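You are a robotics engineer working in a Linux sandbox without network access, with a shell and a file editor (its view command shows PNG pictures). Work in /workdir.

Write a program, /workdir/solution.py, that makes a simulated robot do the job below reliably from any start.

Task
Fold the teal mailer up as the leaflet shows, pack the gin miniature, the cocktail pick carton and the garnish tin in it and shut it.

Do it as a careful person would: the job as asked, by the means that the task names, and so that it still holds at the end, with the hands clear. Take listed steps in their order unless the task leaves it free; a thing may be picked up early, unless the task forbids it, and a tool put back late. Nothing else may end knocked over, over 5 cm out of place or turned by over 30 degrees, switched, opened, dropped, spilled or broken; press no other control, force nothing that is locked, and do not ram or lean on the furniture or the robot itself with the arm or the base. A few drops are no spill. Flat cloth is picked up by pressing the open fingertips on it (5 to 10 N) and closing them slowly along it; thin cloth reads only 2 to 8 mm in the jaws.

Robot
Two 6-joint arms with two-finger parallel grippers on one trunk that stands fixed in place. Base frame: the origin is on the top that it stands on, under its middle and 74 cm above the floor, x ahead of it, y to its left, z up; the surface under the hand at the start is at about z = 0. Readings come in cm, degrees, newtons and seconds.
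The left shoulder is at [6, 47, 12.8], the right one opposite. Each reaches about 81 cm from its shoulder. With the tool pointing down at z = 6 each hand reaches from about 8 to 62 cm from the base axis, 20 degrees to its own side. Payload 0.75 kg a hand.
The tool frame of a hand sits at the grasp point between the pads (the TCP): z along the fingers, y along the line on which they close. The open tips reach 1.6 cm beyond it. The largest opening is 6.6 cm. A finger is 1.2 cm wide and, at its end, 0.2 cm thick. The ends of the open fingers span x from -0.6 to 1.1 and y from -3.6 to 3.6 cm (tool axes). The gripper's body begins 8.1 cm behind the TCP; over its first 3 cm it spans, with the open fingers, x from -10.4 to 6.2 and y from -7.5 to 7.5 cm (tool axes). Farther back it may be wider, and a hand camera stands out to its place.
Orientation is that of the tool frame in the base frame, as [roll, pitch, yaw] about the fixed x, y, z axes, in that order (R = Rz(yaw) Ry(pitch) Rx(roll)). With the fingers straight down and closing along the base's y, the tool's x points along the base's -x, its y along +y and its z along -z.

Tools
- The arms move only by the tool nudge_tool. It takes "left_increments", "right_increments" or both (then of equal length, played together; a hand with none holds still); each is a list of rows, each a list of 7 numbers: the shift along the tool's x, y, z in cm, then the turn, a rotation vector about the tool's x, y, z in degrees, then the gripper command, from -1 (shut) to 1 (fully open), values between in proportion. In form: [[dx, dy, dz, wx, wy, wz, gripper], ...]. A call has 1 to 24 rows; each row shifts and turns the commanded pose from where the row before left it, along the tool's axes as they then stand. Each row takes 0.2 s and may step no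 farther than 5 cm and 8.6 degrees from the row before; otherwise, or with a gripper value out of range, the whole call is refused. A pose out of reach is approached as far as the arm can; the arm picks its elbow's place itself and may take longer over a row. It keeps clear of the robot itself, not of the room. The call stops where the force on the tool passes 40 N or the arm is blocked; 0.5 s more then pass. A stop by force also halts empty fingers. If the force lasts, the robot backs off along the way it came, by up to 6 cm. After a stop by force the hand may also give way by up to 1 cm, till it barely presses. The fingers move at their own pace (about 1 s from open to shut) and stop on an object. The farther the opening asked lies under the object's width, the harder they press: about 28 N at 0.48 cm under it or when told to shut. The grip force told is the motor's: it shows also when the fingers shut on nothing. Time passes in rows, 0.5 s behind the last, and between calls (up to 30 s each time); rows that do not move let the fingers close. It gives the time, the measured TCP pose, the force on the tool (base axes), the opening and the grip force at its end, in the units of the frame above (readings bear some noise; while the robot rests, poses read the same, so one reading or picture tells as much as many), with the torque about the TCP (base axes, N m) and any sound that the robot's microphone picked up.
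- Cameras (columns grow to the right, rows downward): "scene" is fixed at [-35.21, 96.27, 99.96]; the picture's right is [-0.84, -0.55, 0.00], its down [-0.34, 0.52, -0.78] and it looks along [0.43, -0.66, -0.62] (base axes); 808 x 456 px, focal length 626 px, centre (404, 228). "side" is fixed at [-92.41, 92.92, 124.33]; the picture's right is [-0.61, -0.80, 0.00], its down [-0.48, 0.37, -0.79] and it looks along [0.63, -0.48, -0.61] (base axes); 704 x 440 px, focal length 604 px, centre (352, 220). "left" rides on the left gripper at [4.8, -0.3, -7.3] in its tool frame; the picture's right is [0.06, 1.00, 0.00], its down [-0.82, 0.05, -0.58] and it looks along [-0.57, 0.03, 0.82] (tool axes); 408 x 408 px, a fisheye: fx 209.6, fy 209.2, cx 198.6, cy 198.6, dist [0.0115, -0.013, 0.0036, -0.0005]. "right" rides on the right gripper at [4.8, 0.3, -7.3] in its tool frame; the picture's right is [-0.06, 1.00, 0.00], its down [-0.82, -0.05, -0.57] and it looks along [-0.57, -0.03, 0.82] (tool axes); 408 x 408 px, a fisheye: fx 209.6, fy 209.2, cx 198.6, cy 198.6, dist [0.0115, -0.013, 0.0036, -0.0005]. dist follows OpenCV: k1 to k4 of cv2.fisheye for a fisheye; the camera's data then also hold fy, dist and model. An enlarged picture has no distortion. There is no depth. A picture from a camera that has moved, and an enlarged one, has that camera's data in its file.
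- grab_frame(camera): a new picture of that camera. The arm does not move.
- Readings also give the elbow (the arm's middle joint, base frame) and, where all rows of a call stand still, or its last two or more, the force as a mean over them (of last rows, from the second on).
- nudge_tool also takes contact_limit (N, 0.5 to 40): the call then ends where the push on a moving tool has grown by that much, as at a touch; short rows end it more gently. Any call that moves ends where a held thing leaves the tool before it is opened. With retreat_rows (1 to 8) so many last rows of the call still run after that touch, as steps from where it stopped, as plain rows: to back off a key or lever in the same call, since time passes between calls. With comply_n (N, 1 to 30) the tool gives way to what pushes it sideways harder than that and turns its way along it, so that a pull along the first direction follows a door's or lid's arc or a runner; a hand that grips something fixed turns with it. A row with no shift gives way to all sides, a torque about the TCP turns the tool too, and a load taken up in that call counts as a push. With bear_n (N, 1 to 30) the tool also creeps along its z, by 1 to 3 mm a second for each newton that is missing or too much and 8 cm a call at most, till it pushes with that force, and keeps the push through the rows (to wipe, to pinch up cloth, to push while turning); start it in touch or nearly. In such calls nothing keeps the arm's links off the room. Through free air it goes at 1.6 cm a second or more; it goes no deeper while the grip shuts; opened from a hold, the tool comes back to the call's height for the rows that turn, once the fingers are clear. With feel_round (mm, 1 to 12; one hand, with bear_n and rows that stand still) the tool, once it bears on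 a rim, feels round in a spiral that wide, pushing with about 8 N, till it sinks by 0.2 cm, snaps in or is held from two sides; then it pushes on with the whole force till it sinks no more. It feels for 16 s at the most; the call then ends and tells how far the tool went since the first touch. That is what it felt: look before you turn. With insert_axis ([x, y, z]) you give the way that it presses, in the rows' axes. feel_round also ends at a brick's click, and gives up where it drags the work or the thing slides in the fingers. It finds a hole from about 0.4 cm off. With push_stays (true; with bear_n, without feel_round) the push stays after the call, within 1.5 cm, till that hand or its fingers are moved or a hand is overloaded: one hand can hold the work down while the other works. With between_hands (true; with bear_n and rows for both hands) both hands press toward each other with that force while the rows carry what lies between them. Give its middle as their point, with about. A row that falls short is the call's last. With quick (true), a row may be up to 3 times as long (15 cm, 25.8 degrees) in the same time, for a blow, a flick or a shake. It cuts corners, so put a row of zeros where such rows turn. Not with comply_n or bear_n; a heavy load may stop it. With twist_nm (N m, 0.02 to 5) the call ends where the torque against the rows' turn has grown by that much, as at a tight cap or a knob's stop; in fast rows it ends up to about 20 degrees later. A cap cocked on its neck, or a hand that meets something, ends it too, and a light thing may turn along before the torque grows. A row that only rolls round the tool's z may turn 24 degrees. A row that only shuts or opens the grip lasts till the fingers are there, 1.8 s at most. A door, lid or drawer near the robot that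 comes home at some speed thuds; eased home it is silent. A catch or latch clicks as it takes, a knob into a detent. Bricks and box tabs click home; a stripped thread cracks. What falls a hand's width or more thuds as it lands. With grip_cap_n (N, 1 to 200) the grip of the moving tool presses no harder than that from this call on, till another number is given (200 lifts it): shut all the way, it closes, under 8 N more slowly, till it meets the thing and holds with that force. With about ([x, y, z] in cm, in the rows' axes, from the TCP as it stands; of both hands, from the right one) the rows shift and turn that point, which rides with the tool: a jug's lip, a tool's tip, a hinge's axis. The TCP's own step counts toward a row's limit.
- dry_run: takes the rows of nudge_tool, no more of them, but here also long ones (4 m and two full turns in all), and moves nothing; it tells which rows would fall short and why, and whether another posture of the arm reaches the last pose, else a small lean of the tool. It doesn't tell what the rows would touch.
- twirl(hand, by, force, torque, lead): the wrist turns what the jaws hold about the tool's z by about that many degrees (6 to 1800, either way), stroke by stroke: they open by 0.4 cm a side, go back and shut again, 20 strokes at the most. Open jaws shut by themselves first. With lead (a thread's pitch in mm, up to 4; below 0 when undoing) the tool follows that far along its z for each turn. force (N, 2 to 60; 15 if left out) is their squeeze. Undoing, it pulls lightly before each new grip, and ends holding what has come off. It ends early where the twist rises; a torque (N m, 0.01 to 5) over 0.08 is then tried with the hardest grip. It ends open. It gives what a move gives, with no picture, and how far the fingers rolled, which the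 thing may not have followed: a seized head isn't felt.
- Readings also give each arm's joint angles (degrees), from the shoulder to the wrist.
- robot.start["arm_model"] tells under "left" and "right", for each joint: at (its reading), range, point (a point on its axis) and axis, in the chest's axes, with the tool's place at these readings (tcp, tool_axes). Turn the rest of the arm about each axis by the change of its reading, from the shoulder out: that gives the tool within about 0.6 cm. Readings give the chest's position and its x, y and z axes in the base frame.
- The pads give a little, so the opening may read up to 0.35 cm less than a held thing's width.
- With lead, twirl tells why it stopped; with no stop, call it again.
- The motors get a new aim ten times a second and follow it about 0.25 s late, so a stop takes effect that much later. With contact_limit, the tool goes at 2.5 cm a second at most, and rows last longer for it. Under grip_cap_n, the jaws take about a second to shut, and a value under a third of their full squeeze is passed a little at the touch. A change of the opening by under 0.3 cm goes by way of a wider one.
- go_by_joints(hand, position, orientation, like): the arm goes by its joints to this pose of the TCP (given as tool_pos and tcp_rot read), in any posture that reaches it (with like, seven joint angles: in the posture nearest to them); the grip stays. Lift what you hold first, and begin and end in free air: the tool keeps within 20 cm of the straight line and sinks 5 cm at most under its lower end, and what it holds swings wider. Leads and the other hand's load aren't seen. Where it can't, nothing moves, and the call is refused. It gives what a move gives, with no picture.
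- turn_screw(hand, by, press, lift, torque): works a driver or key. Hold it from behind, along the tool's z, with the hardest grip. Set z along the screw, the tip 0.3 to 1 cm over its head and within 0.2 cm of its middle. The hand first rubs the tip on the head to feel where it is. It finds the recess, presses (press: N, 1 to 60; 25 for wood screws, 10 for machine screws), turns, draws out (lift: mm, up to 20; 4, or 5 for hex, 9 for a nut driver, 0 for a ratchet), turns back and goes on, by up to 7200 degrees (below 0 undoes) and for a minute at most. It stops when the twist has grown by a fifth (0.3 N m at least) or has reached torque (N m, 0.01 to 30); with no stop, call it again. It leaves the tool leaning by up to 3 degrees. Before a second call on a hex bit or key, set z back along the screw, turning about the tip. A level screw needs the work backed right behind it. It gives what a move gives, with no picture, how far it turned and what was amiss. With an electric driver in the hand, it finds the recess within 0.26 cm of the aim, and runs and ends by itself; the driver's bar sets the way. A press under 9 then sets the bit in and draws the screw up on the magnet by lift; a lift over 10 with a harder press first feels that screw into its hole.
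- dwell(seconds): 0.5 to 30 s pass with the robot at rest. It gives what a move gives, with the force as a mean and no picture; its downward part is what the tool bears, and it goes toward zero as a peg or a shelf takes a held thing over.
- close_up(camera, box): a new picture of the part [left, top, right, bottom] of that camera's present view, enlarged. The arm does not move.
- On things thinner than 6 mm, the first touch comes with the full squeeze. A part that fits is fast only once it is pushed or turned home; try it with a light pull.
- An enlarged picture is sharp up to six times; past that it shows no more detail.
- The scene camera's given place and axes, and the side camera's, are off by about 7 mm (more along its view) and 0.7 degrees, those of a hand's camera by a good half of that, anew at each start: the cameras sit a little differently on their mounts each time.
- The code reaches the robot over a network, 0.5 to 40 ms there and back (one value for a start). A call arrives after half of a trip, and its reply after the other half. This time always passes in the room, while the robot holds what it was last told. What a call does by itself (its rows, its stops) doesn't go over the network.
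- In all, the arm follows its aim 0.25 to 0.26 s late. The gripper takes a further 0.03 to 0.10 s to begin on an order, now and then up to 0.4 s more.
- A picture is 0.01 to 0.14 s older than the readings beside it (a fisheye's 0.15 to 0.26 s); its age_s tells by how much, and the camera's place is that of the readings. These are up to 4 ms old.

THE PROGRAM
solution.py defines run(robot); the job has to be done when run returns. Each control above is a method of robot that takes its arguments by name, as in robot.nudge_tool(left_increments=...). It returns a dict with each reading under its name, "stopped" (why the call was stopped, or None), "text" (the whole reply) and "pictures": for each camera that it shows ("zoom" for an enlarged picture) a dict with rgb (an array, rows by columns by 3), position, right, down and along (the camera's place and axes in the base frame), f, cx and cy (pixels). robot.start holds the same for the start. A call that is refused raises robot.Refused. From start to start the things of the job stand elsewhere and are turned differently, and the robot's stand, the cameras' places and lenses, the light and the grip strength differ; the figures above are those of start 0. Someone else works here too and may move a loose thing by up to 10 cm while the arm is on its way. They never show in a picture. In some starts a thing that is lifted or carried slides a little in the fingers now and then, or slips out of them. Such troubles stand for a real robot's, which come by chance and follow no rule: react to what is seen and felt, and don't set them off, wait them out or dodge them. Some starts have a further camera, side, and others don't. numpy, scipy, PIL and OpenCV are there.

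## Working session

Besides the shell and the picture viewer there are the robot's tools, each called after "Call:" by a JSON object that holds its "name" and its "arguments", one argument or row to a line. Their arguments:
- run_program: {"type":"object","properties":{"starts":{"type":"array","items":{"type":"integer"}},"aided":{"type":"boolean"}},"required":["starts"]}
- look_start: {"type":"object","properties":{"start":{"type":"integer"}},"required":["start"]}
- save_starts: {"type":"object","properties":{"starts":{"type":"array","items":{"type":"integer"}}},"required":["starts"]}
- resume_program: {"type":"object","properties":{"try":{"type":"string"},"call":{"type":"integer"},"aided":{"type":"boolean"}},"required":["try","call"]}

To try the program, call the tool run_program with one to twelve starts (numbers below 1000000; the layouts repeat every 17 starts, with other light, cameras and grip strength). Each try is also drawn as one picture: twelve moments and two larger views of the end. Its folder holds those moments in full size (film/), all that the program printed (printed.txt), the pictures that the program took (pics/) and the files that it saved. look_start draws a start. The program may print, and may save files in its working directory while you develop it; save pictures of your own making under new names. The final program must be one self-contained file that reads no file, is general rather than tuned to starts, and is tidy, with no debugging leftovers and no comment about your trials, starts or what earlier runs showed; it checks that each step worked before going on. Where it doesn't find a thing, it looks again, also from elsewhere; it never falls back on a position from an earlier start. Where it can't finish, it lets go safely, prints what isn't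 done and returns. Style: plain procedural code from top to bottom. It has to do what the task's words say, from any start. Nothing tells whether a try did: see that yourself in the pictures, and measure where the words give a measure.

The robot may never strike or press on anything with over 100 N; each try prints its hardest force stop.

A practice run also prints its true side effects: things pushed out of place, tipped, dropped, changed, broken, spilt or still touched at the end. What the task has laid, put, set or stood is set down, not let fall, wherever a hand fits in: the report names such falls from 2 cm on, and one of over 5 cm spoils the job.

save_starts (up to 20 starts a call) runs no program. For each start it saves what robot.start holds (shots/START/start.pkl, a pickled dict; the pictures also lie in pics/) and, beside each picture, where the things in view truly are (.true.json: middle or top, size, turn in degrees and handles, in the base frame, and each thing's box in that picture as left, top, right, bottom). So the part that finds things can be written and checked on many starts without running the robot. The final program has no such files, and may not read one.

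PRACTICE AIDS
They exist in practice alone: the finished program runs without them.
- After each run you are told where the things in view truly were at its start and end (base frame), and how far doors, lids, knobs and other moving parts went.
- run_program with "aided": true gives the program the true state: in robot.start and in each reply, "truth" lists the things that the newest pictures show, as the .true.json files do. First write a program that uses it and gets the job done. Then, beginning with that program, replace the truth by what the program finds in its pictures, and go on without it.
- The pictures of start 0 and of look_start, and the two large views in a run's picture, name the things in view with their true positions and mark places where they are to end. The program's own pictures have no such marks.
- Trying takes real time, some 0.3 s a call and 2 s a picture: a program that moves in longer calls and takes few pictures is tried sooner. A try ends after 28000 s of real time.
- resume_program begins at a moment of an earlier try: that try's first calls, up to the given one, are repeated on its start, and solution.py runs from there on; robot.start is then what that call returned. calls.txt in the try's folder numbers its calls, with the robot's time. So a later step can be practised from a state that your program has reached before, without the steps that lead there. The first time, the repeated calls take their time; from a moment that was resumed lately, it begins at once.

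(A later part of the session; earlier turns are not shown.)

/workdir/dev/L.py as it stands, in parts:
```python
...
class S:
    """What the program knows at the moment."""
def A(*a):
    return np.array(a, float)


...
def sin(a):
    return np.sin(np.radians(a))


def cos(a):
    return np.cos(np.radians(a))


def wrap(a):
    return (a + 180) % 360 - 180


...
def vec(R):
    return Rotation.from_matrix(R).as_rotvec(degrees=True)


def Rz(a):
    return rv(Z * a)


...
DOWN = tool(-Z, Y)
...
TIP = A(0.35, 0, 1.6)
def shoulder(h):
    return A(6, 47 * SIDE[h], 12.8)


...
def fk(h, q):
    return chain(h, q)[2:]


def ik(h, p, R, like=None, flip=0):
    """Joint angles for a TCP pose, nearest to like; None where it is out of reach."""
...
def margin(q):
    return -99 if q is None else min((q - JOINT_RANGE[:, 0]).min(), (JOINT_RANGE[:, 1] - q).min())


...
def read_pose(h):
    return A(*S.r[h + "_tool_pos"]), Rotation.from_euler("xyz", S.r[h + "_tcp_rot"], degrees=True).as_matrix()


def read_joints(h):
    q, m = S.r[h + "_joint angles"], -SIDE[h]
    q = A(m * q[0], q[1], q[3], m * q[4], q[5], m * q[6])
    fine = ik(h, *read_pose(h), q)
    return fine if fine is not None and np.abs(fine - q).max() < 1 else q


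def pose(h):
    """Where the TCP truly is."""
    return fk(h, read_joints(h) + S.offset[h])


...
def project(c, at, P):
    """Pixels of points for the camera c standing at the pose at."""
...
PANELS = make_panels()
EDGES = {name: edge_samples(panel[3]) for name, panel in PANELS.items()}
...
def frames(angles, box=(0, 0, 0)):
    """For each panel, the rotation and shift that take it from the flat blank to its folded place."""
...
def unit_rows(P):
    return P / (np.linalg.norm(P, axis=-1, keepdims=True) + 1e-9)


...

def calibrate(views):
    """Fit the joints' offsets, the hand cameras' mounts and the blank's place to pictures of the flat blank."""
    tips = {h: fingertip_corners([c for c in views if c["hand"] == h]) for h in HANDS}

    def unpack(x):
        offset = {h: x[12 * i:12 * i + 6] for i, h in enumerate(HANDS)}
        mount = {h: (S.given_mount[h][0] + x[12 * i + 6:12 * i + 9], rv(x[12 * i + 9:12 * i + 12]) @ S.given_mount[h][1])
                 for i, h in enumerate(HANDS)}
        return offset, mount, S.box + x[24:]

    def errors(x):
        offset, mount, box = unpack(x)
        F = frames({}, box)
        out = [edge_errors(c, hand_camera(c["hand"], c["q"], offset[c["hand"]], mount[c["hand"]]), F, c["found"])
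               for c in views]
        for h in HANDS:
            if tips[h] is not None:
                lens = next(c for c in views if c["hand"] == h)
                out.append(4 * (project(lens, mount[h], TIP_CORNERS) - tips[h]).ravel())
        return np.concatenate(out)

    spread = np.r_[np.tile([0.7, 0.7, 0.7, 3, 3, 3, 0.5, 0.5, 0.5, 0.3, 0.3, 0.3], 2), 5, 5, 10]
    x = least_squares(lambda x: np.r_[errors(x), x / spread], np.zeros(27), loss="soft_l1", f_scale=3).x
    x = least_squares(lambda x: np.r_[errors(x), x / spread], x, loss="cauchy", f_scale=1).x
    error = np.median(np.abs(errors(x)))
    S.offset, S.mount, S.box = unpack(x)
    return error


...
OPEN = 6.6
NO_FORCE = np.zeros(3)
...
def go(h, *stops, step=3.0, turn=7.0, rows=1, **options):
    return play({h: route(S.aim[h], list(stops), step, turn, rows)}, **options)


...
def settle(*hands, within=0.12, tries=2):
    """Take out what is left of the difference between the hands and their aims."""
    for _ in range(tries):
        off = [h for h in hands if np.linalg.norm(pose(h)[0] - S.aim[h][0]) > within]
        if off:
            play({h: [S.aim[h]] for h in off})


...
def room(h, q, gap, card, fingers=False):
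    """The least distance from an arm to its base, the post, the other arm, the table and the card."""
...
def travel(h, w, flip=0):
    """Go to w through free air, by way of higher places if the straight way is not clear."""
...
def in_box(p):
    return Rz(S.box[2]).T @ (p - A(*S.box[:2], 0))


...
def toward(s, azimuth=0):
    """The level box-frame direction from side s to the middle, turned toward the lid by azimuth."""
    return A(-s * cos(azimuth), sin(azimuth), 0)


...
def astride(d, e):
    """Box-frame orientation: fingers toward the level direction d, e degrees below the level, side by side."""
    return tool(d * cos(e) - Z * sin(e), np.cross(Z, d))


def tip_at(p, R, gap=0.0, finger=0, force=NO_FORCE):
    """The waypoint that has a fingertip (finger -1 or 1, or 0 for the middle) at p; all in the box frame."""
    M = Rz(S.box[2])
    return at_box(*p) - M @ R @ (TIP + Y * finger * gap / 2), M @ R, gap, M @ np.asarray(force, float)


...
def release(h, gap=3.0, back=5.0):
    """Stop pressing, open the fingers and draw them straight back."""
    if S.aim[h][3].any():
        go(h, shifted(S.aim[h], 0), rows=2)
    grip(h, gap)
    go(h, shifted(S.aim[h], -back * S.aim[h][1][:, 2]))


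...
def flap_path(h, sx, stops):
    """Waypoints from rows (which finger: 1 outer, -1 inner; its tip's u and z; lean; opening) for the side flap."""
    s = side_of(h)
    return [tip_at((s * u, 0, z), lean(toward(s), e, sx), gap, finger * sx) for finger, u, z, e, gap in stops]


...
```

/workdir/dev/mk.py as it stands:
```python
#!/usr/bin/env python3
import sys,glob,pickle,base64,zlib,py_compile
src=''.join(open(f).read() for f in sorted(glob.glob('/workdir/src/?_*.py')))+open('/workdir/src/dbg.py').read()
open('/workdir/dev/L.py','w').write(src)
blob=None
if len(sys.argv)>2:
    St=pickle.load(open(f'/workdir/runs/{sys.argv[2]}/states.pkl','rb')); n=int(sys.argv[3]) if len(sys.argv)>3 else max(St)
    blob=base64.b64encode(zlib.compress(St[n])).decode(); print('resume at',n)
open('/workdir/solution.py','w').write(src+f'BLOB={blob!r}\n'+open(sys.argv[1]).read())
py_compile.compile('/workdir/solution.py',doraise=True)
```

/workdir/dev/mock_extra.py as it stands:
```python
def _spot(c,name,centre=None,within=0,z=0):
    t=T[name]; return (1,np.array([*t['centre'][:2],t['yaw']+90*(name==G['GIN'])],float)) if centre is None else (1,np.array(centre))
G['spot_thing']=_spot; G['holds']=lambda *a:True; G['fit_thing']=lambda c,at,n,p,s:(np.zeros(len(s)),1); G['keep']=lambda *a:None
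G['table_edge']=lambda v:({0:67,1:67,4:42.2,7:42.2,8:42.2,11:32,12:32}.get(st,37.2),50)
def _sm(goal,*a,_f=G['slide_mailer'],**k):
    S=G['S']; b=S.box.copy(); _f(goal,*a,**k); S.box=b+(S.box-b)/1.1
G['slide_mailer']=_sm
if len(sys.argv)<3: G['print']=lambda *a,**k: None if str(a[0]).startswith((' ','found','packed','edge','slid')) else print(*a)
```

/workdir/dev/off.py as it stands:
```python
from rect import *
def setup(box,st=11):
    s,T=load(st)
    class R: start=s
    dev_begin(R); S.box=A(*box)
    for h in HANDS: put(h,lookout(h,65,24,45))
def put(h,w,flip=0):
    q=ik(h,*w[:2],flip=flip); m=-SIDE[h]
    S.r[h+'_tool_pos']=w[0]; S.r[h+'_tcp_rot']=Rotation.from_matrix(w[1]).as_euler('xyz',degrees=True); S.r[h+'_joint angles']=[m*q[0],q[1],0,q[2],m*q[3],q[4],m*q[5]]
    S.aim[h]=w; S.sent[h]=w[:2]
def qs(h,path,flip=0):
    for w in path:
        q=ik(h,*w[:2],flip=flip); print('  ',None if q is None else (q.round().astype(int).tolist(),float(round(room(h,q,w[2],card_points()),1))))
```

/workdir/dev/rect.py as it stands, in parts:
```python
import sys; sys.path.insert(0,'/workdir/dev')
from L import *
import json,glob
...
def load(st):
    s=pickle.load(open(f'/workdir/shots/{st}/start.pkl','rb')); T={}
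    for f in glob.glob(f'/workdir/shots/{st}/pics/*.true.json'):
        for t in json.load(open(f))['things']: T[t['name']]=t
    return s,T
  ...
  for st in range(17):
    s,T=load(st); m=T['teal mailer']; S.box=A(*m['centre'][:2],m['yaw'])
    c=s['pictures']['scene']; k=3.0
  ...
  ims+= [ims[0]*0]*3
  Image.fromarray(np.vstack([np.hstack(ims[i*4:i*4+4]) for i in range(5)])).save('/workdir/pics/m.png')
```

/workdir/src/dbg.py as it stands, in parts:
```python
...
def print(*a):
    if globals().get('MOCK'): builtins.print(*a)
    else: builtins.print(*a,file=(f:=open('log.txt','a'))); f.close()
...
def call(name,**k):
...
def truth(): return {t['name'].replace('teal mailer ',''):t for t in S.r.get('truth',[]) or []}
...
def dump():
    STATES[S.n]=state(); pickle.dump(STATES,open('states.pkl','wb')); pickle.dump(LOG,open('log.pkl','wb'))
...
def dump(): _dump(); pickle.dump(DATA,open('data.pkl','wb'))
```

View /workdir/runs/056_start3/film.png

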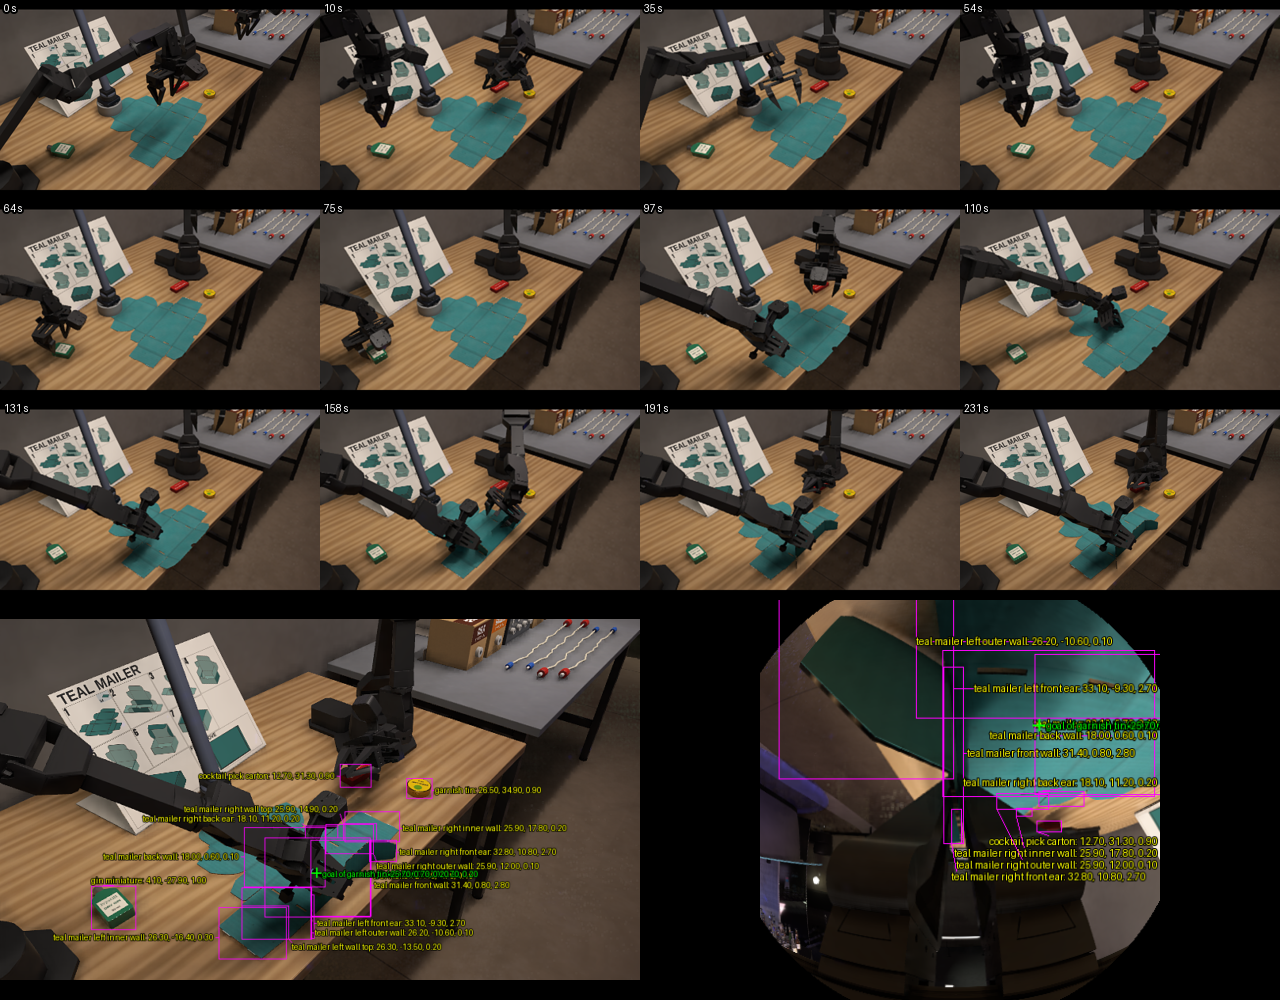

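```bash
cd /workdir && cat > dev/dd.py <<'EOF'
"""dd.py run [from to] : refit every kept picture, list errors, draw overlays"""
from rect import *
run=sys.argv[1]; lo,hi=(int(a) for a in sys.argv[2:4]) if len(sys.argv)>3 else (0,9999)
D=pickle.load(open(f'/workdir/runs/{run}/data.pkl','rb')); St=pickle.load(open(f'/workdir/runs/{run}/states.pkl','rb'))
ims=[]
for tag,c,T,poses,box,angle in D:
    n=int(tag.split()[0])
    if not lo<=n<=hi or any(k in tag for k in('calibrate','find_','look_at')) and len(sys.argv)<5: continue
    st=pickle.loads(St[n]); b,a=st['box'],st['angle']
    m=T.get('teal mailer'); e=Rz(b[2]).T@A(*(b[:2]-m['centre'][:2]),0) if m else A(0,0,0)
    print(tag[:46],'moved',np.round(Rz(b[2]).T@A(*(b-box)[:2],0),1)[:2],round(b[2]-box[2]),'err uv',np.round(e[:2],1),round(wrap(b[2]-m['yaw'])) if m else '',' '.join(f'{k if isinstance(k,str) else k[0][:1]+k[0][-3:]+str(k[1])}:{v:.0f}' for k,v in a.items() if v and v!=90) if len(sys.argv)>3 else '')
    if c['rgb'].shape[0]==408:
        im=c['rgb'].copy(); F=frames(a,b)
        for name in PANELS:
            P=EDGES[name][0]@F[name][0].T+F[name][1]
            for x,y in project(c,c['at'],P[unit_rows(P-c['at'][0])@c['at'][1][:,2]>0.1]).astype(int):
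                if 0<=x<408 and 0<=y<408: im[y,x]=(255,255,0)
        cv2.putText(im,tag[:40],(5,20),0,.45,(255,255,255),1); ims.append(im)
if len(sys.argv)>3 and ims:
    n=min(4,len(ims)); ims+=[ims[0]*0]*(-len(ims)%n)
    Image.fromarray(np.vstack([np.hstack(ims[i:i+n]) for i in range(0,len(ims),n)])).save('/workdir/pics/m.png')
EOF
cd dev; python3 dd.py 056_start11; echo; python3 dd.py 056_start9 160 199
```

```text
88 right place_blank<fold_front moved [ 0.2 -0. ] 0 err uv [ 0.2 -0.4] 0 
98 right approach<lift_front_edge<fold_front moved [-0.1  0.1] 0 err uv [ 0.2 -0.3] 0 
112 right approach<push_front_over<fold_front moved [-0. -0.] 0 err uv [ 0.2 -0.3] 0 
121 left take_front_wall<fold_tray moved [0.5 0.2] 0 err uv [ 0.7 -0.3] 1 
147 right approach<fold_back_ear<fold_tray moved [-1.  -0.4] 1 err uv [-0.2 -0.5] 0 
153 right approach<fold_front_ear<fold_tray moved [ 0.4 -0. ] 1 err uv [ 0.3 -0.4] 0 
160 right take_front_wall<change_hands<fold_tr moved [-0.1 -0. ] -1 err uv [ 0.2 -0.6] 0 
173 left approach<fold_back_ear<fold_tray moved [-0.2  0.6] 0 err uv [0.1 0. ] -1 
179 left approach<fold_front_ear<fold_tray moved [-0.2 -0.5] 1 err uv [ 0.2 -0.1] -1 
186 left approach<raise_side<fold_tray moved [-0.1  0.2] 0 err uv [0.2 0. ] 0 
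198 left approach<roll_inner_wall<fold_tray moved [0.1 0.5] 0 err uv [ 0.5 -0. ] 0 
205 left take_front_wall<change_hands<fold_tra moved [-0.2 -0.2] 0 err uv [ 0.1 -0.5] 1 
217 right approach<raise_side<fold_tray moved [-0.2  0.1] 0 err uv [ 0.1 -0.4] 0 
228 right approach<roll_inner_wall<fold_tray moved [ 0.4 -0.3] -1 err uv [ 0.5 -0.5] 0 
240 left click_tabs<fold_tray moved [-0.5  0.2] 1 err uv [ 0.2 -0.3] 0 
248 right click_tabs<fold_tray moved [0. 0.] 0 err uv [ 0.2 -0.3] 1 
273 right put_in<pack<pack_all moved [-0.2 -0. ] 0 err uv [ 0.  -0.4] 0 
280 right put_in<pack<pack_all moved [-1.5 -0. ] 0 err uv [ 0.3 -0.3] 0 
296 left put_in<pack<pack_all moved [-0.2 -0. ] 0 err uv [ 0.1 -0.4] 0 
304 left put_in<pack<pack_all moved [-0.1  0. ] 0 err uv [ 0.  -0.4] 0 
320 left put_in<pack<pack_all moved [0.1 0. ] 0 err uv [ 0.1 -0.4] 0 
326 left put_in<pack<pack_all moved [-0.1 -0. ] 0 err uv [ 0.  -0.4] 0 
331 right inspect<shut_lid moved [0.5 0.1] 1 err uv [ 0.5 -0.2] 1 
360 right take_front_wall<bend_tuck<shut_lid moved [ 0.  -0.1] -1 err uv [ 0.5 -0.4] 0 

164 right approach<fold_back_ear<fold_tray moved [-0.3  0.4] 0 err uv [-0.1 -0.4] 0 front:92 fear1:-41 fear-1:-43 back:97 lid:-48 bear1:-30 bear-1:-48
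170 right approach<fold_front_ear<fold_tray moved [-0.  -0.3] 0 err uv [-0.1 -0.7] 0 front:89 fear1:-38 fear-1:-43 back:97 lid:-48 bear1:-30 bear-1:90
177 right take_front_wall<change_hands<fold_tr moved [-0.   0.5] 2 err uv [-0.2 -0.2] 2 front:89 fear1:-52 fear-1:93 back:108 lid:-48 bear1:-30 bear-1:90
189 left approach<fold_back_ear<fold_tray moved [ 0.2 -0.1] -2 err uv [ 0.1 -0.4] 0 front:93 fear1:-40 fear-1:92 back:109 lid:-48 bear1:-42 bear-1:90
195 left approach<fold_front_ear<fold_tray moved [0. 0.] 0 err uv [2.  2.4] -1 front:93 fear1:-40 fear-1:92 back:109 lid:-48 bear-1:90
```

View /workdir/pics/m.png

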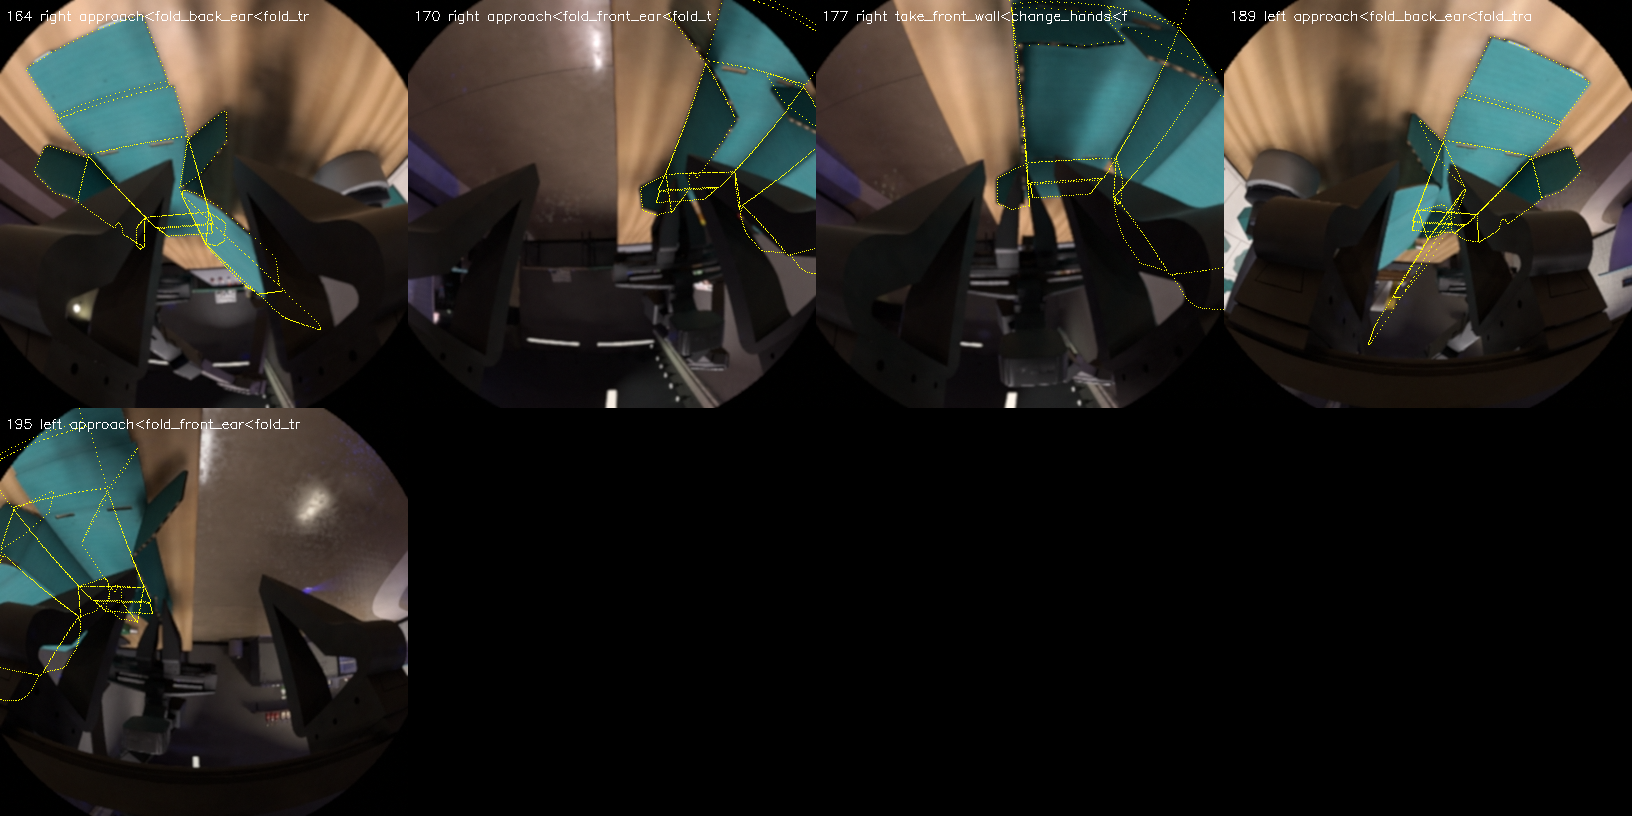

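```bash
cd /workdir && python3 - <<'EOF'
s=open('src/dbg.py').read()
s+='''
def side(tag,s,h=None):
    T=truth(); k='right' if s>0 else 'left'
    a=[T.get(k+' '+n,{}).get('now') for n in('outer wall','wall top','inner wall','front ear','back ear')]
    x=''
    if h: p,R=pose(h); x=f'{in_box(p+R@TIP)} F{np.round(Rz(S.box[2]).T@S.r[h+"_ft_force"]).astype(int)} g{S.r[h+"_finger_gap"]}'
    print(tag,f'#{S.n}',a,T.get('front wall',{}).get('now'),T.get('back wall',{}).get('now'),x,S.clicks)
'''
open('src/dbg.py','w').write(s)
EOF
cat > dev/e34.py <<'EOF'
def main():
    h='right'; s=-1
    def at(z,u=8.2,force=0.0,v=0): return tip_at((u * s, v, z), astride(toward(s), 99), 0, force=(0, 0, -force))
    def sd(t): call('grab_frame',camera='scene'); side(t,s,h)
    sd('start')
    go(h,at(6)); settle(h)
    go(h,at(5.5),rows=2); sd('0')
    go(h,at(5.5,force=6),rows=2); sd('6')
    call('close_up',camera='right',box=[120,60,290,230])
    for u in (8.6,7.8,8.2):
        go(h,at(5.5,u,4),rows=3); sd(f'u{u}')
    go(h,at(9)); sd('up')
    P=flap_path(h,s,[(-1,6.8,8,90,3),(-1,6.8,1.3,90,3),(-1,8.4,1.3,90,0),(-1,8.4,1.3,90,0),(-1,8.4,.7,90,0)])
    travel(h,P[0]); go(h,P[1]); settle(h); sd('in'); go(h,P[2],rows=5); go(h,P[3],rows=2); sd('pinch'); go(h,P[4],rows=3); sd('drag'); release(h,2.5); sd('free')
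    travel(h,at(9)); go(h,at(6)); settle(h); go(h,at(5.5,force=4),rows=2); sd('press')
EOF
python3 dev/mk.py dev/e34.py 056_start11 248; python3 dev/mock.py 11 | tail -2
```

```text
resume at 248
press #284 [-0.0, 0.0, 0.0, -0.0, 0.0] 0.0 -0.0 [-8.45  0.32  4.6 ] F[0 0 0] g0.0 0
mock ok t= 26 calls 284
```

Call:
{"name": "resume_program", "arguments": {
  "try": "056_start11",
  "call": 248,
  "aided": true
}}

```text
start 11: the program ran to its end; ended at 441 s after 34 calls; force stops 0; side effects: kit box left roll is still touched; picture: runs/057_start11/film.png
truly, at the start (base frame, cm): teal mailer middle [22.3, -3.8, 0.1], turned 90.0 degrees; gin miniature middle [4.4, -24.8, 1.0], turned -37.0 degrees; teal mailer inside top [21.9, -3.8, 0.2], turned 90.0 degrees; cocktail pick carton middle [4.9, 29.5, 0.9], turned 106.0 degrees; garnish tin middle [20.1, 25.2, 0.9], turned -96.0 degrees; teal mailer front wall middle [30.3, -3.8, 0.1], turned to 0.0 degrees (shut 90.0, open 0.0); teal mailer left front ear middle [30.2, -14.5, 0.1], turned to -0.0 degrees (shut 90.0, open 0.0); teal mailer right front ear middle [30.2, 6.9, 0.1], turned to -0.0 degrees (shut 90.0, open 0.0); teal mailer left outer wall middle [22.3, -15.1, 0.1], turned to -0.0 degrees (shut 90.0, open 0.0); teal mailer right inner wall middle [22.4, 13.3, 0.1], turned to 0.0 degrees (shut 90.0, open 0.0); teal mailer right wall top middle [22.4, 10.4, 0.1], turned to 0.0 degrees (shut 90.0, open 0.0); teal mailer left wall top middle [22.3, -18.0, 0.1], turned to 0.0 degrees (shut 90.0, open 0.0); teal mailer right outer wall middle [22.3, 7.5, 0.1], turned to -0.0 degrees (shut 90.0, open 0.0); teal mailer left inner wall middle [22.3, -20.9, 0.1], turned to 0.0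 degrees (shut 90.0, open 0.0); teal mailer back wall middle [14.3, -3.8, 0.1], turned to -0.0 degrees (shut 90.0, open 0.0); teal mailer left back ear middle [14.4, -14.5, 0.1], turned to 0.0 degrees (shut 90.0, open 0.0)
truly, at the end (base frame, cm): teal mailer middle [25.2, -1.6, 0.1], turned 93.0 degrees; gin miniature middle [1.4, -28.2, 1.0], turned -7.0 degrees; teal mailer inside top [24.8, -1.6, 0.2], turned 93.0 degrees; cocktail pick carton middle [4.9, 29.5, 0.9], turned 106.0 degrees; garnish tin middle [19.8, 29.9, 0.9], turned -94.0 degrees; teal mailer left wall top middle [25.6, -9.9, 5.5], turned to 92.0 degrees (shut 90.0, open 0.0); teal mailer left inner wall middle [25.6, -9.7, 2.8], turned to 88.4 degrees (shut 90.0, open 0.0); teal mailer left outer wall middle [25.7, -10.1, 2.8], turned to 90.4 degrees (shut 90.0, open 0.0); teal mailer left back ear middle [22.5, -10.1, 2.8], turned to 90.0 degrees (shut 90.0, open 0.0); teal mailer left front ear middle [28.7, -9.8, 2.7], turned to 90.0 degrees (shut 90.0, open 0.0); teal mailer front wall middle [30.6, -1.3, 2.8], turned to 89.4 degrees (shut 90.0, open 0.0); teal mailer back wall middle [19.7, -1.9, 2.8], turned to 86.2 degrees (shut 90.0, open 0.0); teal mailer left lid wing middle [15.3, -11.9, 8.0], turned to -4.2 degrees (shut 90.0, open 0.0); teal mailer lid middle [14.9, -2.1, 8.1], turned to -56.7 degrees (shut 90.0, open 0.0); teal mailer right wall top middle [24.7, 6.8, 5.5], turned to 93.6 degrees (shut 90.0, open 0.0); teal mailer right inner wall middle [24.8, 6.5, 2.8], turned to 85.9 degrees (shut 90.0, open 0.0)
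truly, parts that move: teal mailer front wall turns from 90 (shut) to 0 (open) degrees: 0 at the start, 0 to 163.2 on the way, 89.4 at the end; teal mailer left front ear turns from 90 (shut) to 0 (open) degrees: -0 at the start, -77.3 to 171 on the way, 90 at the end; teal mailer right front ear turns from 90 (shut) to 0 (open) degrees: -0 at the start, -77.3 to 170.1 on the way, 89.6 at the end; teal mailer left outer wall turns from 90 (shut) to 0 (open) degrees: -0 at the start, -0 to 90.6 on the way, 90.4 at the end; teal mailer right inner wall turns from 90 (shut) to 0 (open) degrees: 0 at the start, 0 to 106.7 on the way, 85.9 at the end; teal mailer right wall top turns from 90 (shut) to 0 (open) degrees: 0 at the start, 0 to 94.3 on the way, 93.6 at the end; teal mailer left wall top turns from 90 (shut) to 0 (open) degrees: 0 at the start, -0.2 to 93 on the way, 92 at the end; teal mailer right outer wall turns from 90 (shut) to 0 (open) degrees: -0 at the start, -0 to 90.6 on the way, 89.6 at the end
```

```bash
cd /workdir && cat runs/057*/log.txt; ls runs/057*/pics | grep png | tail -20
```

```text
start #249 [89.6, 73.3, 105.5, 89.5, 89.5] 89.4 86.2 [-8.1   0.07  8.99] F[ 9 -5  0] g0.04 0
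0 #252 [90.3, 73.3, 105.4, 89.7, 89.8] 89.4 86.2 [-8.09 -0.11  5.77] F[ 6 -1 18] g0.04 0
6 #254 [90.4, 73.2, 105.5, 89.9, 89.9] 89.4 86.2 [-8.09 -0.11  5.78] F[ 2 -2 20] g0.04 0
u8.6 #257 [89.6, 73.8, 104.9, 89.5, 89.4] 89.4 86.2 [-8.67 -0.11  5.76] F[ 9 -6  6] g0.04 0
u7.8 #259 [90.5, 72.8, 105.8, 90.9, 91.1] 89.4 86.2 [-8.06 -0.08  5.77] F[-13   4  11] g0.04 0
u8.2 #261 [89.6, 73.6, 104.9, 89.5, 89.5] 89.4 86.2 [-8.19 -0.08  5.78] F[ 9 -4  6] g0.04 0
up #263 [89.6, 73.4, 105.1, 89.5, 89.5] 89.4 86.2 [-8.02  0.11  8.69] F[-1  0 -5] g0.04 0
in #268 [89.6, 73.4, 105.1, 89.5, 89.5] 89.4 86.2 [-8.3   0.05  1.29] F[-7  4 -1] g3.02 0
pinch #271 [89.9, 76.6, 103.9, 89.5, 89.5] 89.4 86.2 [-8.42 -0.02  1.26] F[ 7 -4  0] g0.52 0
drag #273 [90.0, 76.4, 104.0, 89.5, 89.5] 89.4 86.2 [-8.35 -0.03  1.27] F[-2  1 18] g0.52 0
free #276 [89.6, 77.0, 102.1, 89.5, 89.5] 89.4 86.2 [-8.37 -0.01  5.46] F[ 0  1 -5] g2.54 0
   281 heard: click, click
press #282 [90.4, 92.0, 88.5, 90.0, 90.0] 89.4 86.2 [-8.09  0.04  5.64] F[ 6 -2 16] g0.01 2
286_right.png
287_scene.png
290_scene.png
292_scene.png
293_zoom.png
295_scene.png
297_scene.png
299_scene.png
301_scene.png
306_scene.png
309_scene.png
311_scene.png
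314_scene.png
320_scene.png
```

```bash
cd /workdir && cat > dev/e35.py <<'EOF'
def main():
    h='left'; out=[]
    travel(h,(A(26,32,14),Rz(-40)@DOWN,OPEN,NO_FORCE))
    for az in (-100,-65,-20,60):
      for r in (10,12,14,16):
        for rel in range(-150,151,30):
            p=shoulder(h)*[1,1,0]+r*A(cos(az),sin(az),0)+2*Z; R=Rz(az+rel)@DOWN
            q=ik(h,p,R)
            if margin(q)<1: out.append((az,r,rel,None,'')); continue
            hi=ik(h,p+14*Z+8*A(cos(az),sin(az),0),R); a=read_joints(h)
            W=[read_pose(h)]+[fk(h,a+(hi-a)*k) for k in (.25,.5,.75,1)]+[(p+8*Z,R),(p,R)]
            rows=[[*map(float,u[1].T@(v[0]-u[0])),*map(float,vec(u[1].T@v[1])),1.0] for u,v in zip(W,W[1:])]
            t=S.robot.dry_run(left_increments=rows)['text']
            out.append((az,r,rel,q,t))
    pickle.dump(out,open('dry.pkl','wb'))
EOF
python3 dev/mk.py dev/e35.py
```

```text
(no output)
```

Call:
{"name": "run_program", "arguments": {
  "starts": [0]
}}

```text
start 0: the program ran to its end; ended at 0 s after 0 calls; force stops 0; side effects: none; picture: runs/058_start0/film.png
truly, at the start (base frame, cm): teal mailer middle [15.7, -13.0, 0.1], turned -91.0 degrees; gin miniature middle [1.9, 22.0, 1.0], turned -172.0 degrees; teal mailer inside top [16.1, -13.0, 0.2], turned -91.0 degrees; cocktail pick carton middle [25.9, -45.3, 0.9], turned -161.0 degrees; garnish tin middle [25.8, -33.7, 0.9], turned -36.0 degrees; teal mailer right lid wing middle [31.7, -23.0, 0.1], turned to 0.0 degrees (shut 90.0, open 0.0); teal mailer right back ear middle [23.4, -23.8, 0.1], turned to 0.0 degrees (shut 90.0, open 0.0); teal mailer right inner wall middle [15.4, -30.1, 0.1], turned to 0.0 degrees (shut 90.0, open 0.0); teal mailer right wall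 top middle [15.5, -27.3, 0.1], turned to 0.0 degrees (shut 90.0, open 0.0); teal mailer right outer wall middle [15.5, -24.3, 0.1], turned to -0.0 degrees (shut 90.0, open 0.0); teal mailer lid middle [31.7, -13.2, 0.1], turned to -0.0 degrees (shut 90.0, open 0.0); teal mailer tuck flap middle [39.3, -13.4, 0.1], turned to -0.0 degrees (shut 90.0, open 0.0); teal mailer back wall middle [23.7, -13.1, 0.1], turned to -0.0 degrees (shut 90.0, open 0.0); teal mailer right front ear middle [7.6, -23.6, 0.1], turned to -0.0 degrees (shut 90.0, open 0.0); teal mailer left lid wing middle [32.0, -3.5, 0.1], turned to 0.0 degrees (shut 90.0, open 0.0)
truly, at the end (base frame, cm): teal mailer middle [15.7, -13.0, 0.1], turned -91.0 degrees; gin miniature middle [1.9, 22.0, 1.0], turned -172.0 degrees; teal mailer inside top [16.1, -13.0, 0.2], turned -91.0 degrees; cocktail pick carton middle [25.9, -45.3, 0.9], turned -161.0 degrees; garnish tin middle [25.8, -33.7, 0.9], turned -36.0 degrees; teal mailer right lid wing middle [31.7, -23.0, 0.1], turned to 0.0 degrees (shut 90.0, open 0.0); teal mailer right back ear middle [23.4, -23.8, 0.1], turned to 0.0 degrees (shut 90.0, open 0.0); teal mailer right inner wall middle [15.4, -30.1, 0.1], turned to 0.0 degrees (shut 90.0, open 0.0); teal mailer right wall top middle [15.5, -27.3, 0.1], turned to 0.0 degrees (shut 90.0, open 0.0); teal mailer right outer wall middle [15.5, -24.3, 0.1], turned to -0.0 degrees (shut 90.0, open 0.0); teal mailer lid middle [31.7, -13.2, 0.1], turned to -0.0 degrees (shut 90.0, open 0.0); teal mailer tuck flap middle [39.3, -13.4, 0.1], turned to -0.0 degrees (shut 90.0, open 0.0); teal mailer back wall middle [23.7, -13.1, 0.1], turned to -0.0 degrees (shut 90.0, open 0.0); teal mailer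 right front ear middle [7.6, -23.6, 0.1], turned to -0.0 degrees (shut 90.0, open 0.0); teal mailer left lid wing middle [32.0, -3.5, 0.1], turned to 0.0 degrees (shut 90.0, open 0.0)
truly, parts that move: teal mailer right lid wing turns from 90 (shut) to 0 (open) degrees: 0 at the start, 0 to 0 on the way, 0 at the end; teal mailer right back ear turns from 90 (shut) to 0 (open) degrees: 0 at the start, 0 to 0 on the way, 0 at the end; teal mailer right inner wall turns from 90 (shut) to 0 (open) degrees: 0 at the start, 0 to 0 on the way, 0 at the end; teal mailer right wall top turns from 90 (shut) to 0 (open) degrees: 0 at the start, 0 to 0 on the way, 0 at the end; teal mailer right outer wall turns from 90 (shut) to 0 (open) degrees: -0 at the start, -0 to -0 on the way, -0 at the end; teal mailer lid turns from 90 (shut) to 0 (open) degrees: -0 at the start, -0 to -0 on the way, -0 at the end; teal mailer tuck flap turns from 90 (shut) to 0 (open) degrees: -0 at the start, -0 to -0 on the way, -0 at the end; teal mailer back wall turns from 90 (shut) to 0 (open) degrees: -0 at the start, -0 to -0 on the way, -0 at the end
AttributeError("type object 'S' has no attribute 'box'") ['travel', 'card_points']
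```

```bash
cd /workdir/dev && cat > t5.py <<'EOF'
from off import *
setup((99,0,90))
O=pickle.load(open(glob.glob('/workdir/runs/058*/dry.pkl')[0],'rb'))
print(set(re.sub(r'[\d.]+','#',t)[:150] for *_,t in O))
for i in range(0,len(O),11):
    print(O[i][:2],' '.join('   --   ' if q is None else ('X' if 'short by' in t else 'o')+f'{room("left",q,6.6,A([0,0,-99])):5.1f}/{margin(q):.0f}'.ljust(7) for az,r,rel,q,t in O[i:i+11]))
EOF
python3 t5.py
```

```text
Traceback (most recent call last):
  File "/workdir/dev/t5.py", line 3, in <module>
    O=pickle.load(open(glob.glob('/workdir/runs/058*/dry.pkl')[0],'rb'))
                       ~~~~~~~~~~~~~~~~~~~~~~~~~~~~~~~~~~~~~~~^^^
IndexError: list index out of range
```

```bash
cd /workdir && sed -i "s/h='left'; out=\[\]/h='left'; out=[]; S.box=A(99,0,90)/" dev/e35.py && python3 dev/mk.py dev/e35.py; sed -i 's/058\*/059*/' dev/t5.py
```

```text
(no output)
```

Call:
{"name": "run_program", "arguments": {
  "starts": [0],
  "aided": true
}}

```text
start 0: the program ran to its end; ended at 6 s after 177 calls; force stops 0; side effects: none; picture: runs/059_start0/film.png
truly, at the start (base frame, cm): teal mailer middle [15.7, -13.0, 0.1], turned -91.0 degrees; gin miniature middle [1.9, 22.0, 1.0], turned -172.0 degrees; teal mailer inside top [16.1, -13.0, 0.2], turned -91.0 degrees; cocktail pick carton middle [25.9, -45.3, 0.9], turned -161.0 degrees; garnish tin middle [25.8, -33.7, 0.9], turned -36.0 degrees; teal mailer right lid wing middle [31.7, -23.0, 0.1], turned to 0.0 degrees (shut 90.0, open 0.0); teal mailer right back ear middle [23.4, -23.8, 0.1], turned to 0.0 degrees (shut 90.0, open 0.0); teal mailer right inner wall middle [15.4, -30.1, 0.1], turned to 0.0 degrees (shut 90.0, open 0.0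); teal mailer right wall top middle [15.5, -27.3, 0.1], turned to 0.0 degrees (shut 90.0, open 0.0); teal mailer right outer wall middle [15.5, -24.3, 0.1], turned to -0.0 degrees (shut 90.0, open 0.0); teal mailer lid middle [31.7, -13.2, 0.1], turned to -0.0 degrees (shut 90.0, open 0.0); teal mailer tuck flap middle [39.3, -13.4, 0.1], turned to -0.0 degrees (shut 90.0, open 0.0); teal mailer back wall middle [23.7, -13.1, 0.1], turned to -0.0 degrees (shut 90.0, open 0.0); teal mailer right front ear middle [7.6, -23.6, 0.1], turned to -0.0 degrees (shut 90.0, open 0.0); teal mailer left lid wing middle [32.0, -3.5, 0.1], turned to 0.0 degrees (shut 90.0, open 0.0)
truly, at the end (base frame, cm): teal mailer middle [15.7, -13.0, 0.1], turned -91.0 degrees; gin miniature middle [1.9, 22.0, 1.0], turned -172.0 degrees; teal mailer inside top [16.1, -13.0, 0.2], turned -91.0 degrees; cocktail pick carton middle [25.9, -45.3, 0.9], turned -161.0 degrees; garnish tin middle [25.8, -33.7, 0.9], turned -36.0 degrees; teal mailer left inner wall middle [15.9, 4.1, 0.1], turned to 0.0 degrees (shut 90.0, open 0.0); teal mailer right lid wing middle [31.7, -23.0, 0.1], turned to 0.0 degrees (shut 90.0, open 0.0); teal mailer right back ear middle [23.4, -23.8, 0.1], turned to 0.0 degrees (shut 90.0, open 0.0); teal mailer left wall top middle [15.9, 1.2, 0.1], turned to 0.0 degrees (shut 90.0, open 0.0); teal mailer right inner wall middle [15.4, -30.1, 0.1], turned to 0.0 degrees (shut 90.0, open 0.0); teal mailer right wall top middle [15.5, -27.3, 0.1], turned to 0.0 degrees (shut 90.0, open 0.0); teal mailer left back ear middle [23.7, -2.5, 0.1], turned to 0.0 degrees (shut 90.0, open 0.0); teal mailer right outer wall middle [15.5, -24.3, 0.1], turned to -0.0 degrees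 (shut 90.0, open 0.0); teal mailer left outer wall middle [15.8, -1.7, 0.1], turned to -0.0 degrees (shut 90.0, open 0.0); teal mailer lid middle [31.7, -13.2, 0.1], turned to -0.0 degrees (shut 90.0, open 0.0); teal mailer left lid wing middle [32.0, -3.5, 0.1], turned to 0.0 degrees (shut 90.0, open 0.0)
truly, parts that move: teal mailer right lid wing turns from 90 (shut) to 0 (open) degrees: 0 at the start, 0 to 0 on the way, 0 at the end; teal mailer right back ear turns from 90 (shut) to 0 (open) degrees: 0 at the start, 0 to 0 on the way, 0 at the end; teal mailer right inner wall turns from 90 (shut) to 0 (open) degrees: 0 at the start, 0 to 0 on the way, 0 at the end; teal mailer right wall top turns from 90 (shut) to 0 (open) degrees: 0 at the start, 0 to 0 on the way, 0 at the end; teal mailer right outer wall turns from 90 (shut) to 0 (open) degrees: -0 at the start, -0 to -0 on the way, -0 at the end; teal mailer lid turns from 90 (shut) to 0 (open) degrees: -0 at the start, -0 to -0 on the way, -0 at the end; teal mailer tuck flap turns from 90 (shut) to 0 (open) degrees: -0 at the start, -0 to -0 on the way, -0 at the end; teal mailer back wall turns from 90 (shut) to 0 (open) degrees: -0 at the start, -0 to -0 on the way, -0 at the end
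```

```bash
cd /workdir/dev && python3 t5.py
```

```text
(no output)
```

```bash
cd /workdir/dev && cat > t5.py <<'EOF'
from off import *
import builtins; print=builtins.print
setup((99,0,90))
O=pickle.load(open(glob.glob('/workdir/runs/059*/dry.pkl')[0],'rb'))
print(list(set(re.sub(r'[\d.]+','#',t)[:150] for *_,t in O))[:4])
for i in range(0,len(O),11):
    print(O[i][:2],' '.join('   --   ' if q is None else ('X' if 'short by' in t else 'o')+f'{room("left",q,6.6,A([0,0,-99])):4.1f}/{margin(q):.0f}'.ljust(7) for az,r,rel,q,t in O[i:i+11]))
EOF
sed -i 's/^from L import \*/import L; L.MOCK=True\nfrom L import */' rect.py; rm -f log.txt; python3 t5.py
```

```text
['every row is in reach', "left hand would fall short: row #, # (row #: the arm would meet the robot's body; short by # cm and # degrees; no clear posture reaches the last pose ", "left hand would fall short: row # (row #: the arm would meet the robot's body; short by # cm and # degrees; no clear posture reaches the last pose fro"]
(-100, 10) X-3.6/13 X-3.4/13 X-4.5/13 X-3.4/13 X-3.3/13 X-4.3/13 X-3.3/13 X-3.4/13 X-4.5/13 X-3.4/13 X-3.6/13
(-100, 12) X-2.7/16 X-2.0/16 X-3.1/16 X-2.0/16 X-1.6/16 X-2.6/16 X-1.6/16 X-2.0/16 X-3.1/16 X-2.0/16 X-2.7/16
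(-100, 14) X-1.5/19 X-0.4/19 X-1.5/19 X-0.4/19 X 0.2/19 o-0.8/19 X 0.2/19 X-0.4/19 X-1.5/19 X-0.4/19 X-1.5/19
(-100, 16) o-0.1/22 X 1.3/22 X 0.3/22 X 1.3/22 X 2.0/22 o 1.1/22 o 2.0/22 X 1.3/22 X 0.3/22 X 1.3/22 X-0.1/22
(-65, 10) X-3.6/13 X-3.4/13 X-4.5/13 X-3.4/13 X-3.3/13 X-4.3/13 X-3.3/13 X-3.4/13 X-4.5/13 X-3.4/13 X-3.6/13
(-65, 12) X-2.7/16 X-2.0/16 X-3.1/16 X-2.0/16 X-1.6/16 X-2.6/16 X-1.6/16 X-2.0/16 X-3.1/16 X-2.0/16 X-2.7/16
(-65, 14) X-1.5/19 X-0.4/19 X-1.5/19 X-0.4/19 X 0.2/19 o-0.8/19 X 0.2/19 X-0.4/19 X-1.5/19 X-0.4/19 X-1.5/19
(-65, 16) o-0.1/22 X 1.3/22 X 0.3/22 X 1.3/22 o 2.0/22 o 1.1/22 X 2.0/22 X 1.3/22 X 0.3/22 X 1.3/22 o-0.1/22
(-20, 10) X-3.6/13 X-3.4/13 X-4.5/13 X-3.4/13 X-3.3/13 X-4.3/13 X-3.3/13 X-3.4/13 X-4.5/13 X-3.4/13 X-3.6/13
(-20, 12) X-2.7/16 X-2.0/16 X-3.1/16 X-2.0/16 X-1.6/16 X-2.6/16 X-1.6/16 X-2.0/16 X-3.1/16 X-2.0/16 X-2.7/16
(-20, 14) X-1.5/19 X-0.4/19 X-1.5/19 X-0.4/19 X 0.2/19 o-0.8/19 X 0.2/19 X-0.4/19 X-1.5/19 X-0.4/19 X-1.5/19
(-20, 16) o-0.1/22 X 1.3/22 X 0.3/22 X 1.3/22 X 2.0/22 o 1.1/22 o 2.0/22 X 1.3/22 X 0.3/22 X 1.3/22 X-0.1/22
(60, 10) X-3.6/13 X-3.4/13 X-4.5/13 X-3.4/13 X-3.3/13 X-4.3/13 X-3.3/13 X-3.4/13 X-4.5/13 X-3.4/13 X-3.6/13
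(60, 12) X-2.7/16 X-2.0/16 X-3.1/16 X-2.0/16 X-1.6/16 X-2.6/16 X-1.6/16 X-2.0/16 X-3.1/16 X-2.0/16 X-2.7/16
(60, 14) X-1.5/19 X-0.4/19 X-1.5/19 X-0.4/19 X 0.2/19 o-0.8/19 X 0.2/19 X-0.4/19 X-1.5/19 X-0.4/19 X-1.5/19
(60, 16) o-0.1/22 X 1.3/22 X 0.3/22 X 1.3/22 X 2.0/22 o 1.1/22 o 2.0/22 X 1.3/22 X 0.3/22 X 1.3/22 X-0.1/22
```

```bash
cd /workdir/dev && cat > t5.py <<'EOF'
from off import *
O=pickle.load(open(glob.glob('/workdir/runs/059*/dry.pkl')[0],'rb'))
for i in range(11,44,11):
    print(O[i][:2],' '.join(str(re.findall(r'short by ([\d.]+)',t)+re.findall(r'short: row ([\d, ]+)',t)).replace("'",'') for az,r,rel,q,t in O[i:i+11]))
print(O[37][4])
EOF
python3 t5.py
```

```text
(-100, 12) [7.5, 6 ] [0.6, 5, 6 ] [0.6, 5, 6 ] [0.7, 5, 6 ] [0.7, 5, 6 ] [7.8, 6 ] [0.7, 5, 6 ] [0.9, 5, 6 ] [1.1, 5, 6 ] [1.1, 5, 6 ] [0.7, 5, 6 ]
(-100, 14) [3.2, 6 ] [7.8, 6 ] [0.6, 5, 6 ] [0.7, 5, 6 ] [7.3, 6 ] [] [2.8, 6 ] [0.5, 5, 6 ] [1.0, 5, 6 ] [0.7, 5, 6 ] [6.3, 6 ]
(-100, 16) [] [4.5, 6 ] [5.5, 6 ] [5.7, 6 ] [2.3, 6 ] [] [] [4.7, 6 ] [5.5, 6 ] [5.5, 6 ] [1.9, 6 ]
left hand would fall short: row 6 (row 6: the arm would meet the robot's body; short by 2.3 cm and 0.0 degrees; no clear posture reaches the last pose from here; it does with the tool turned by [10.0, 11.0, 0.0] degrees about the base axes)
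```

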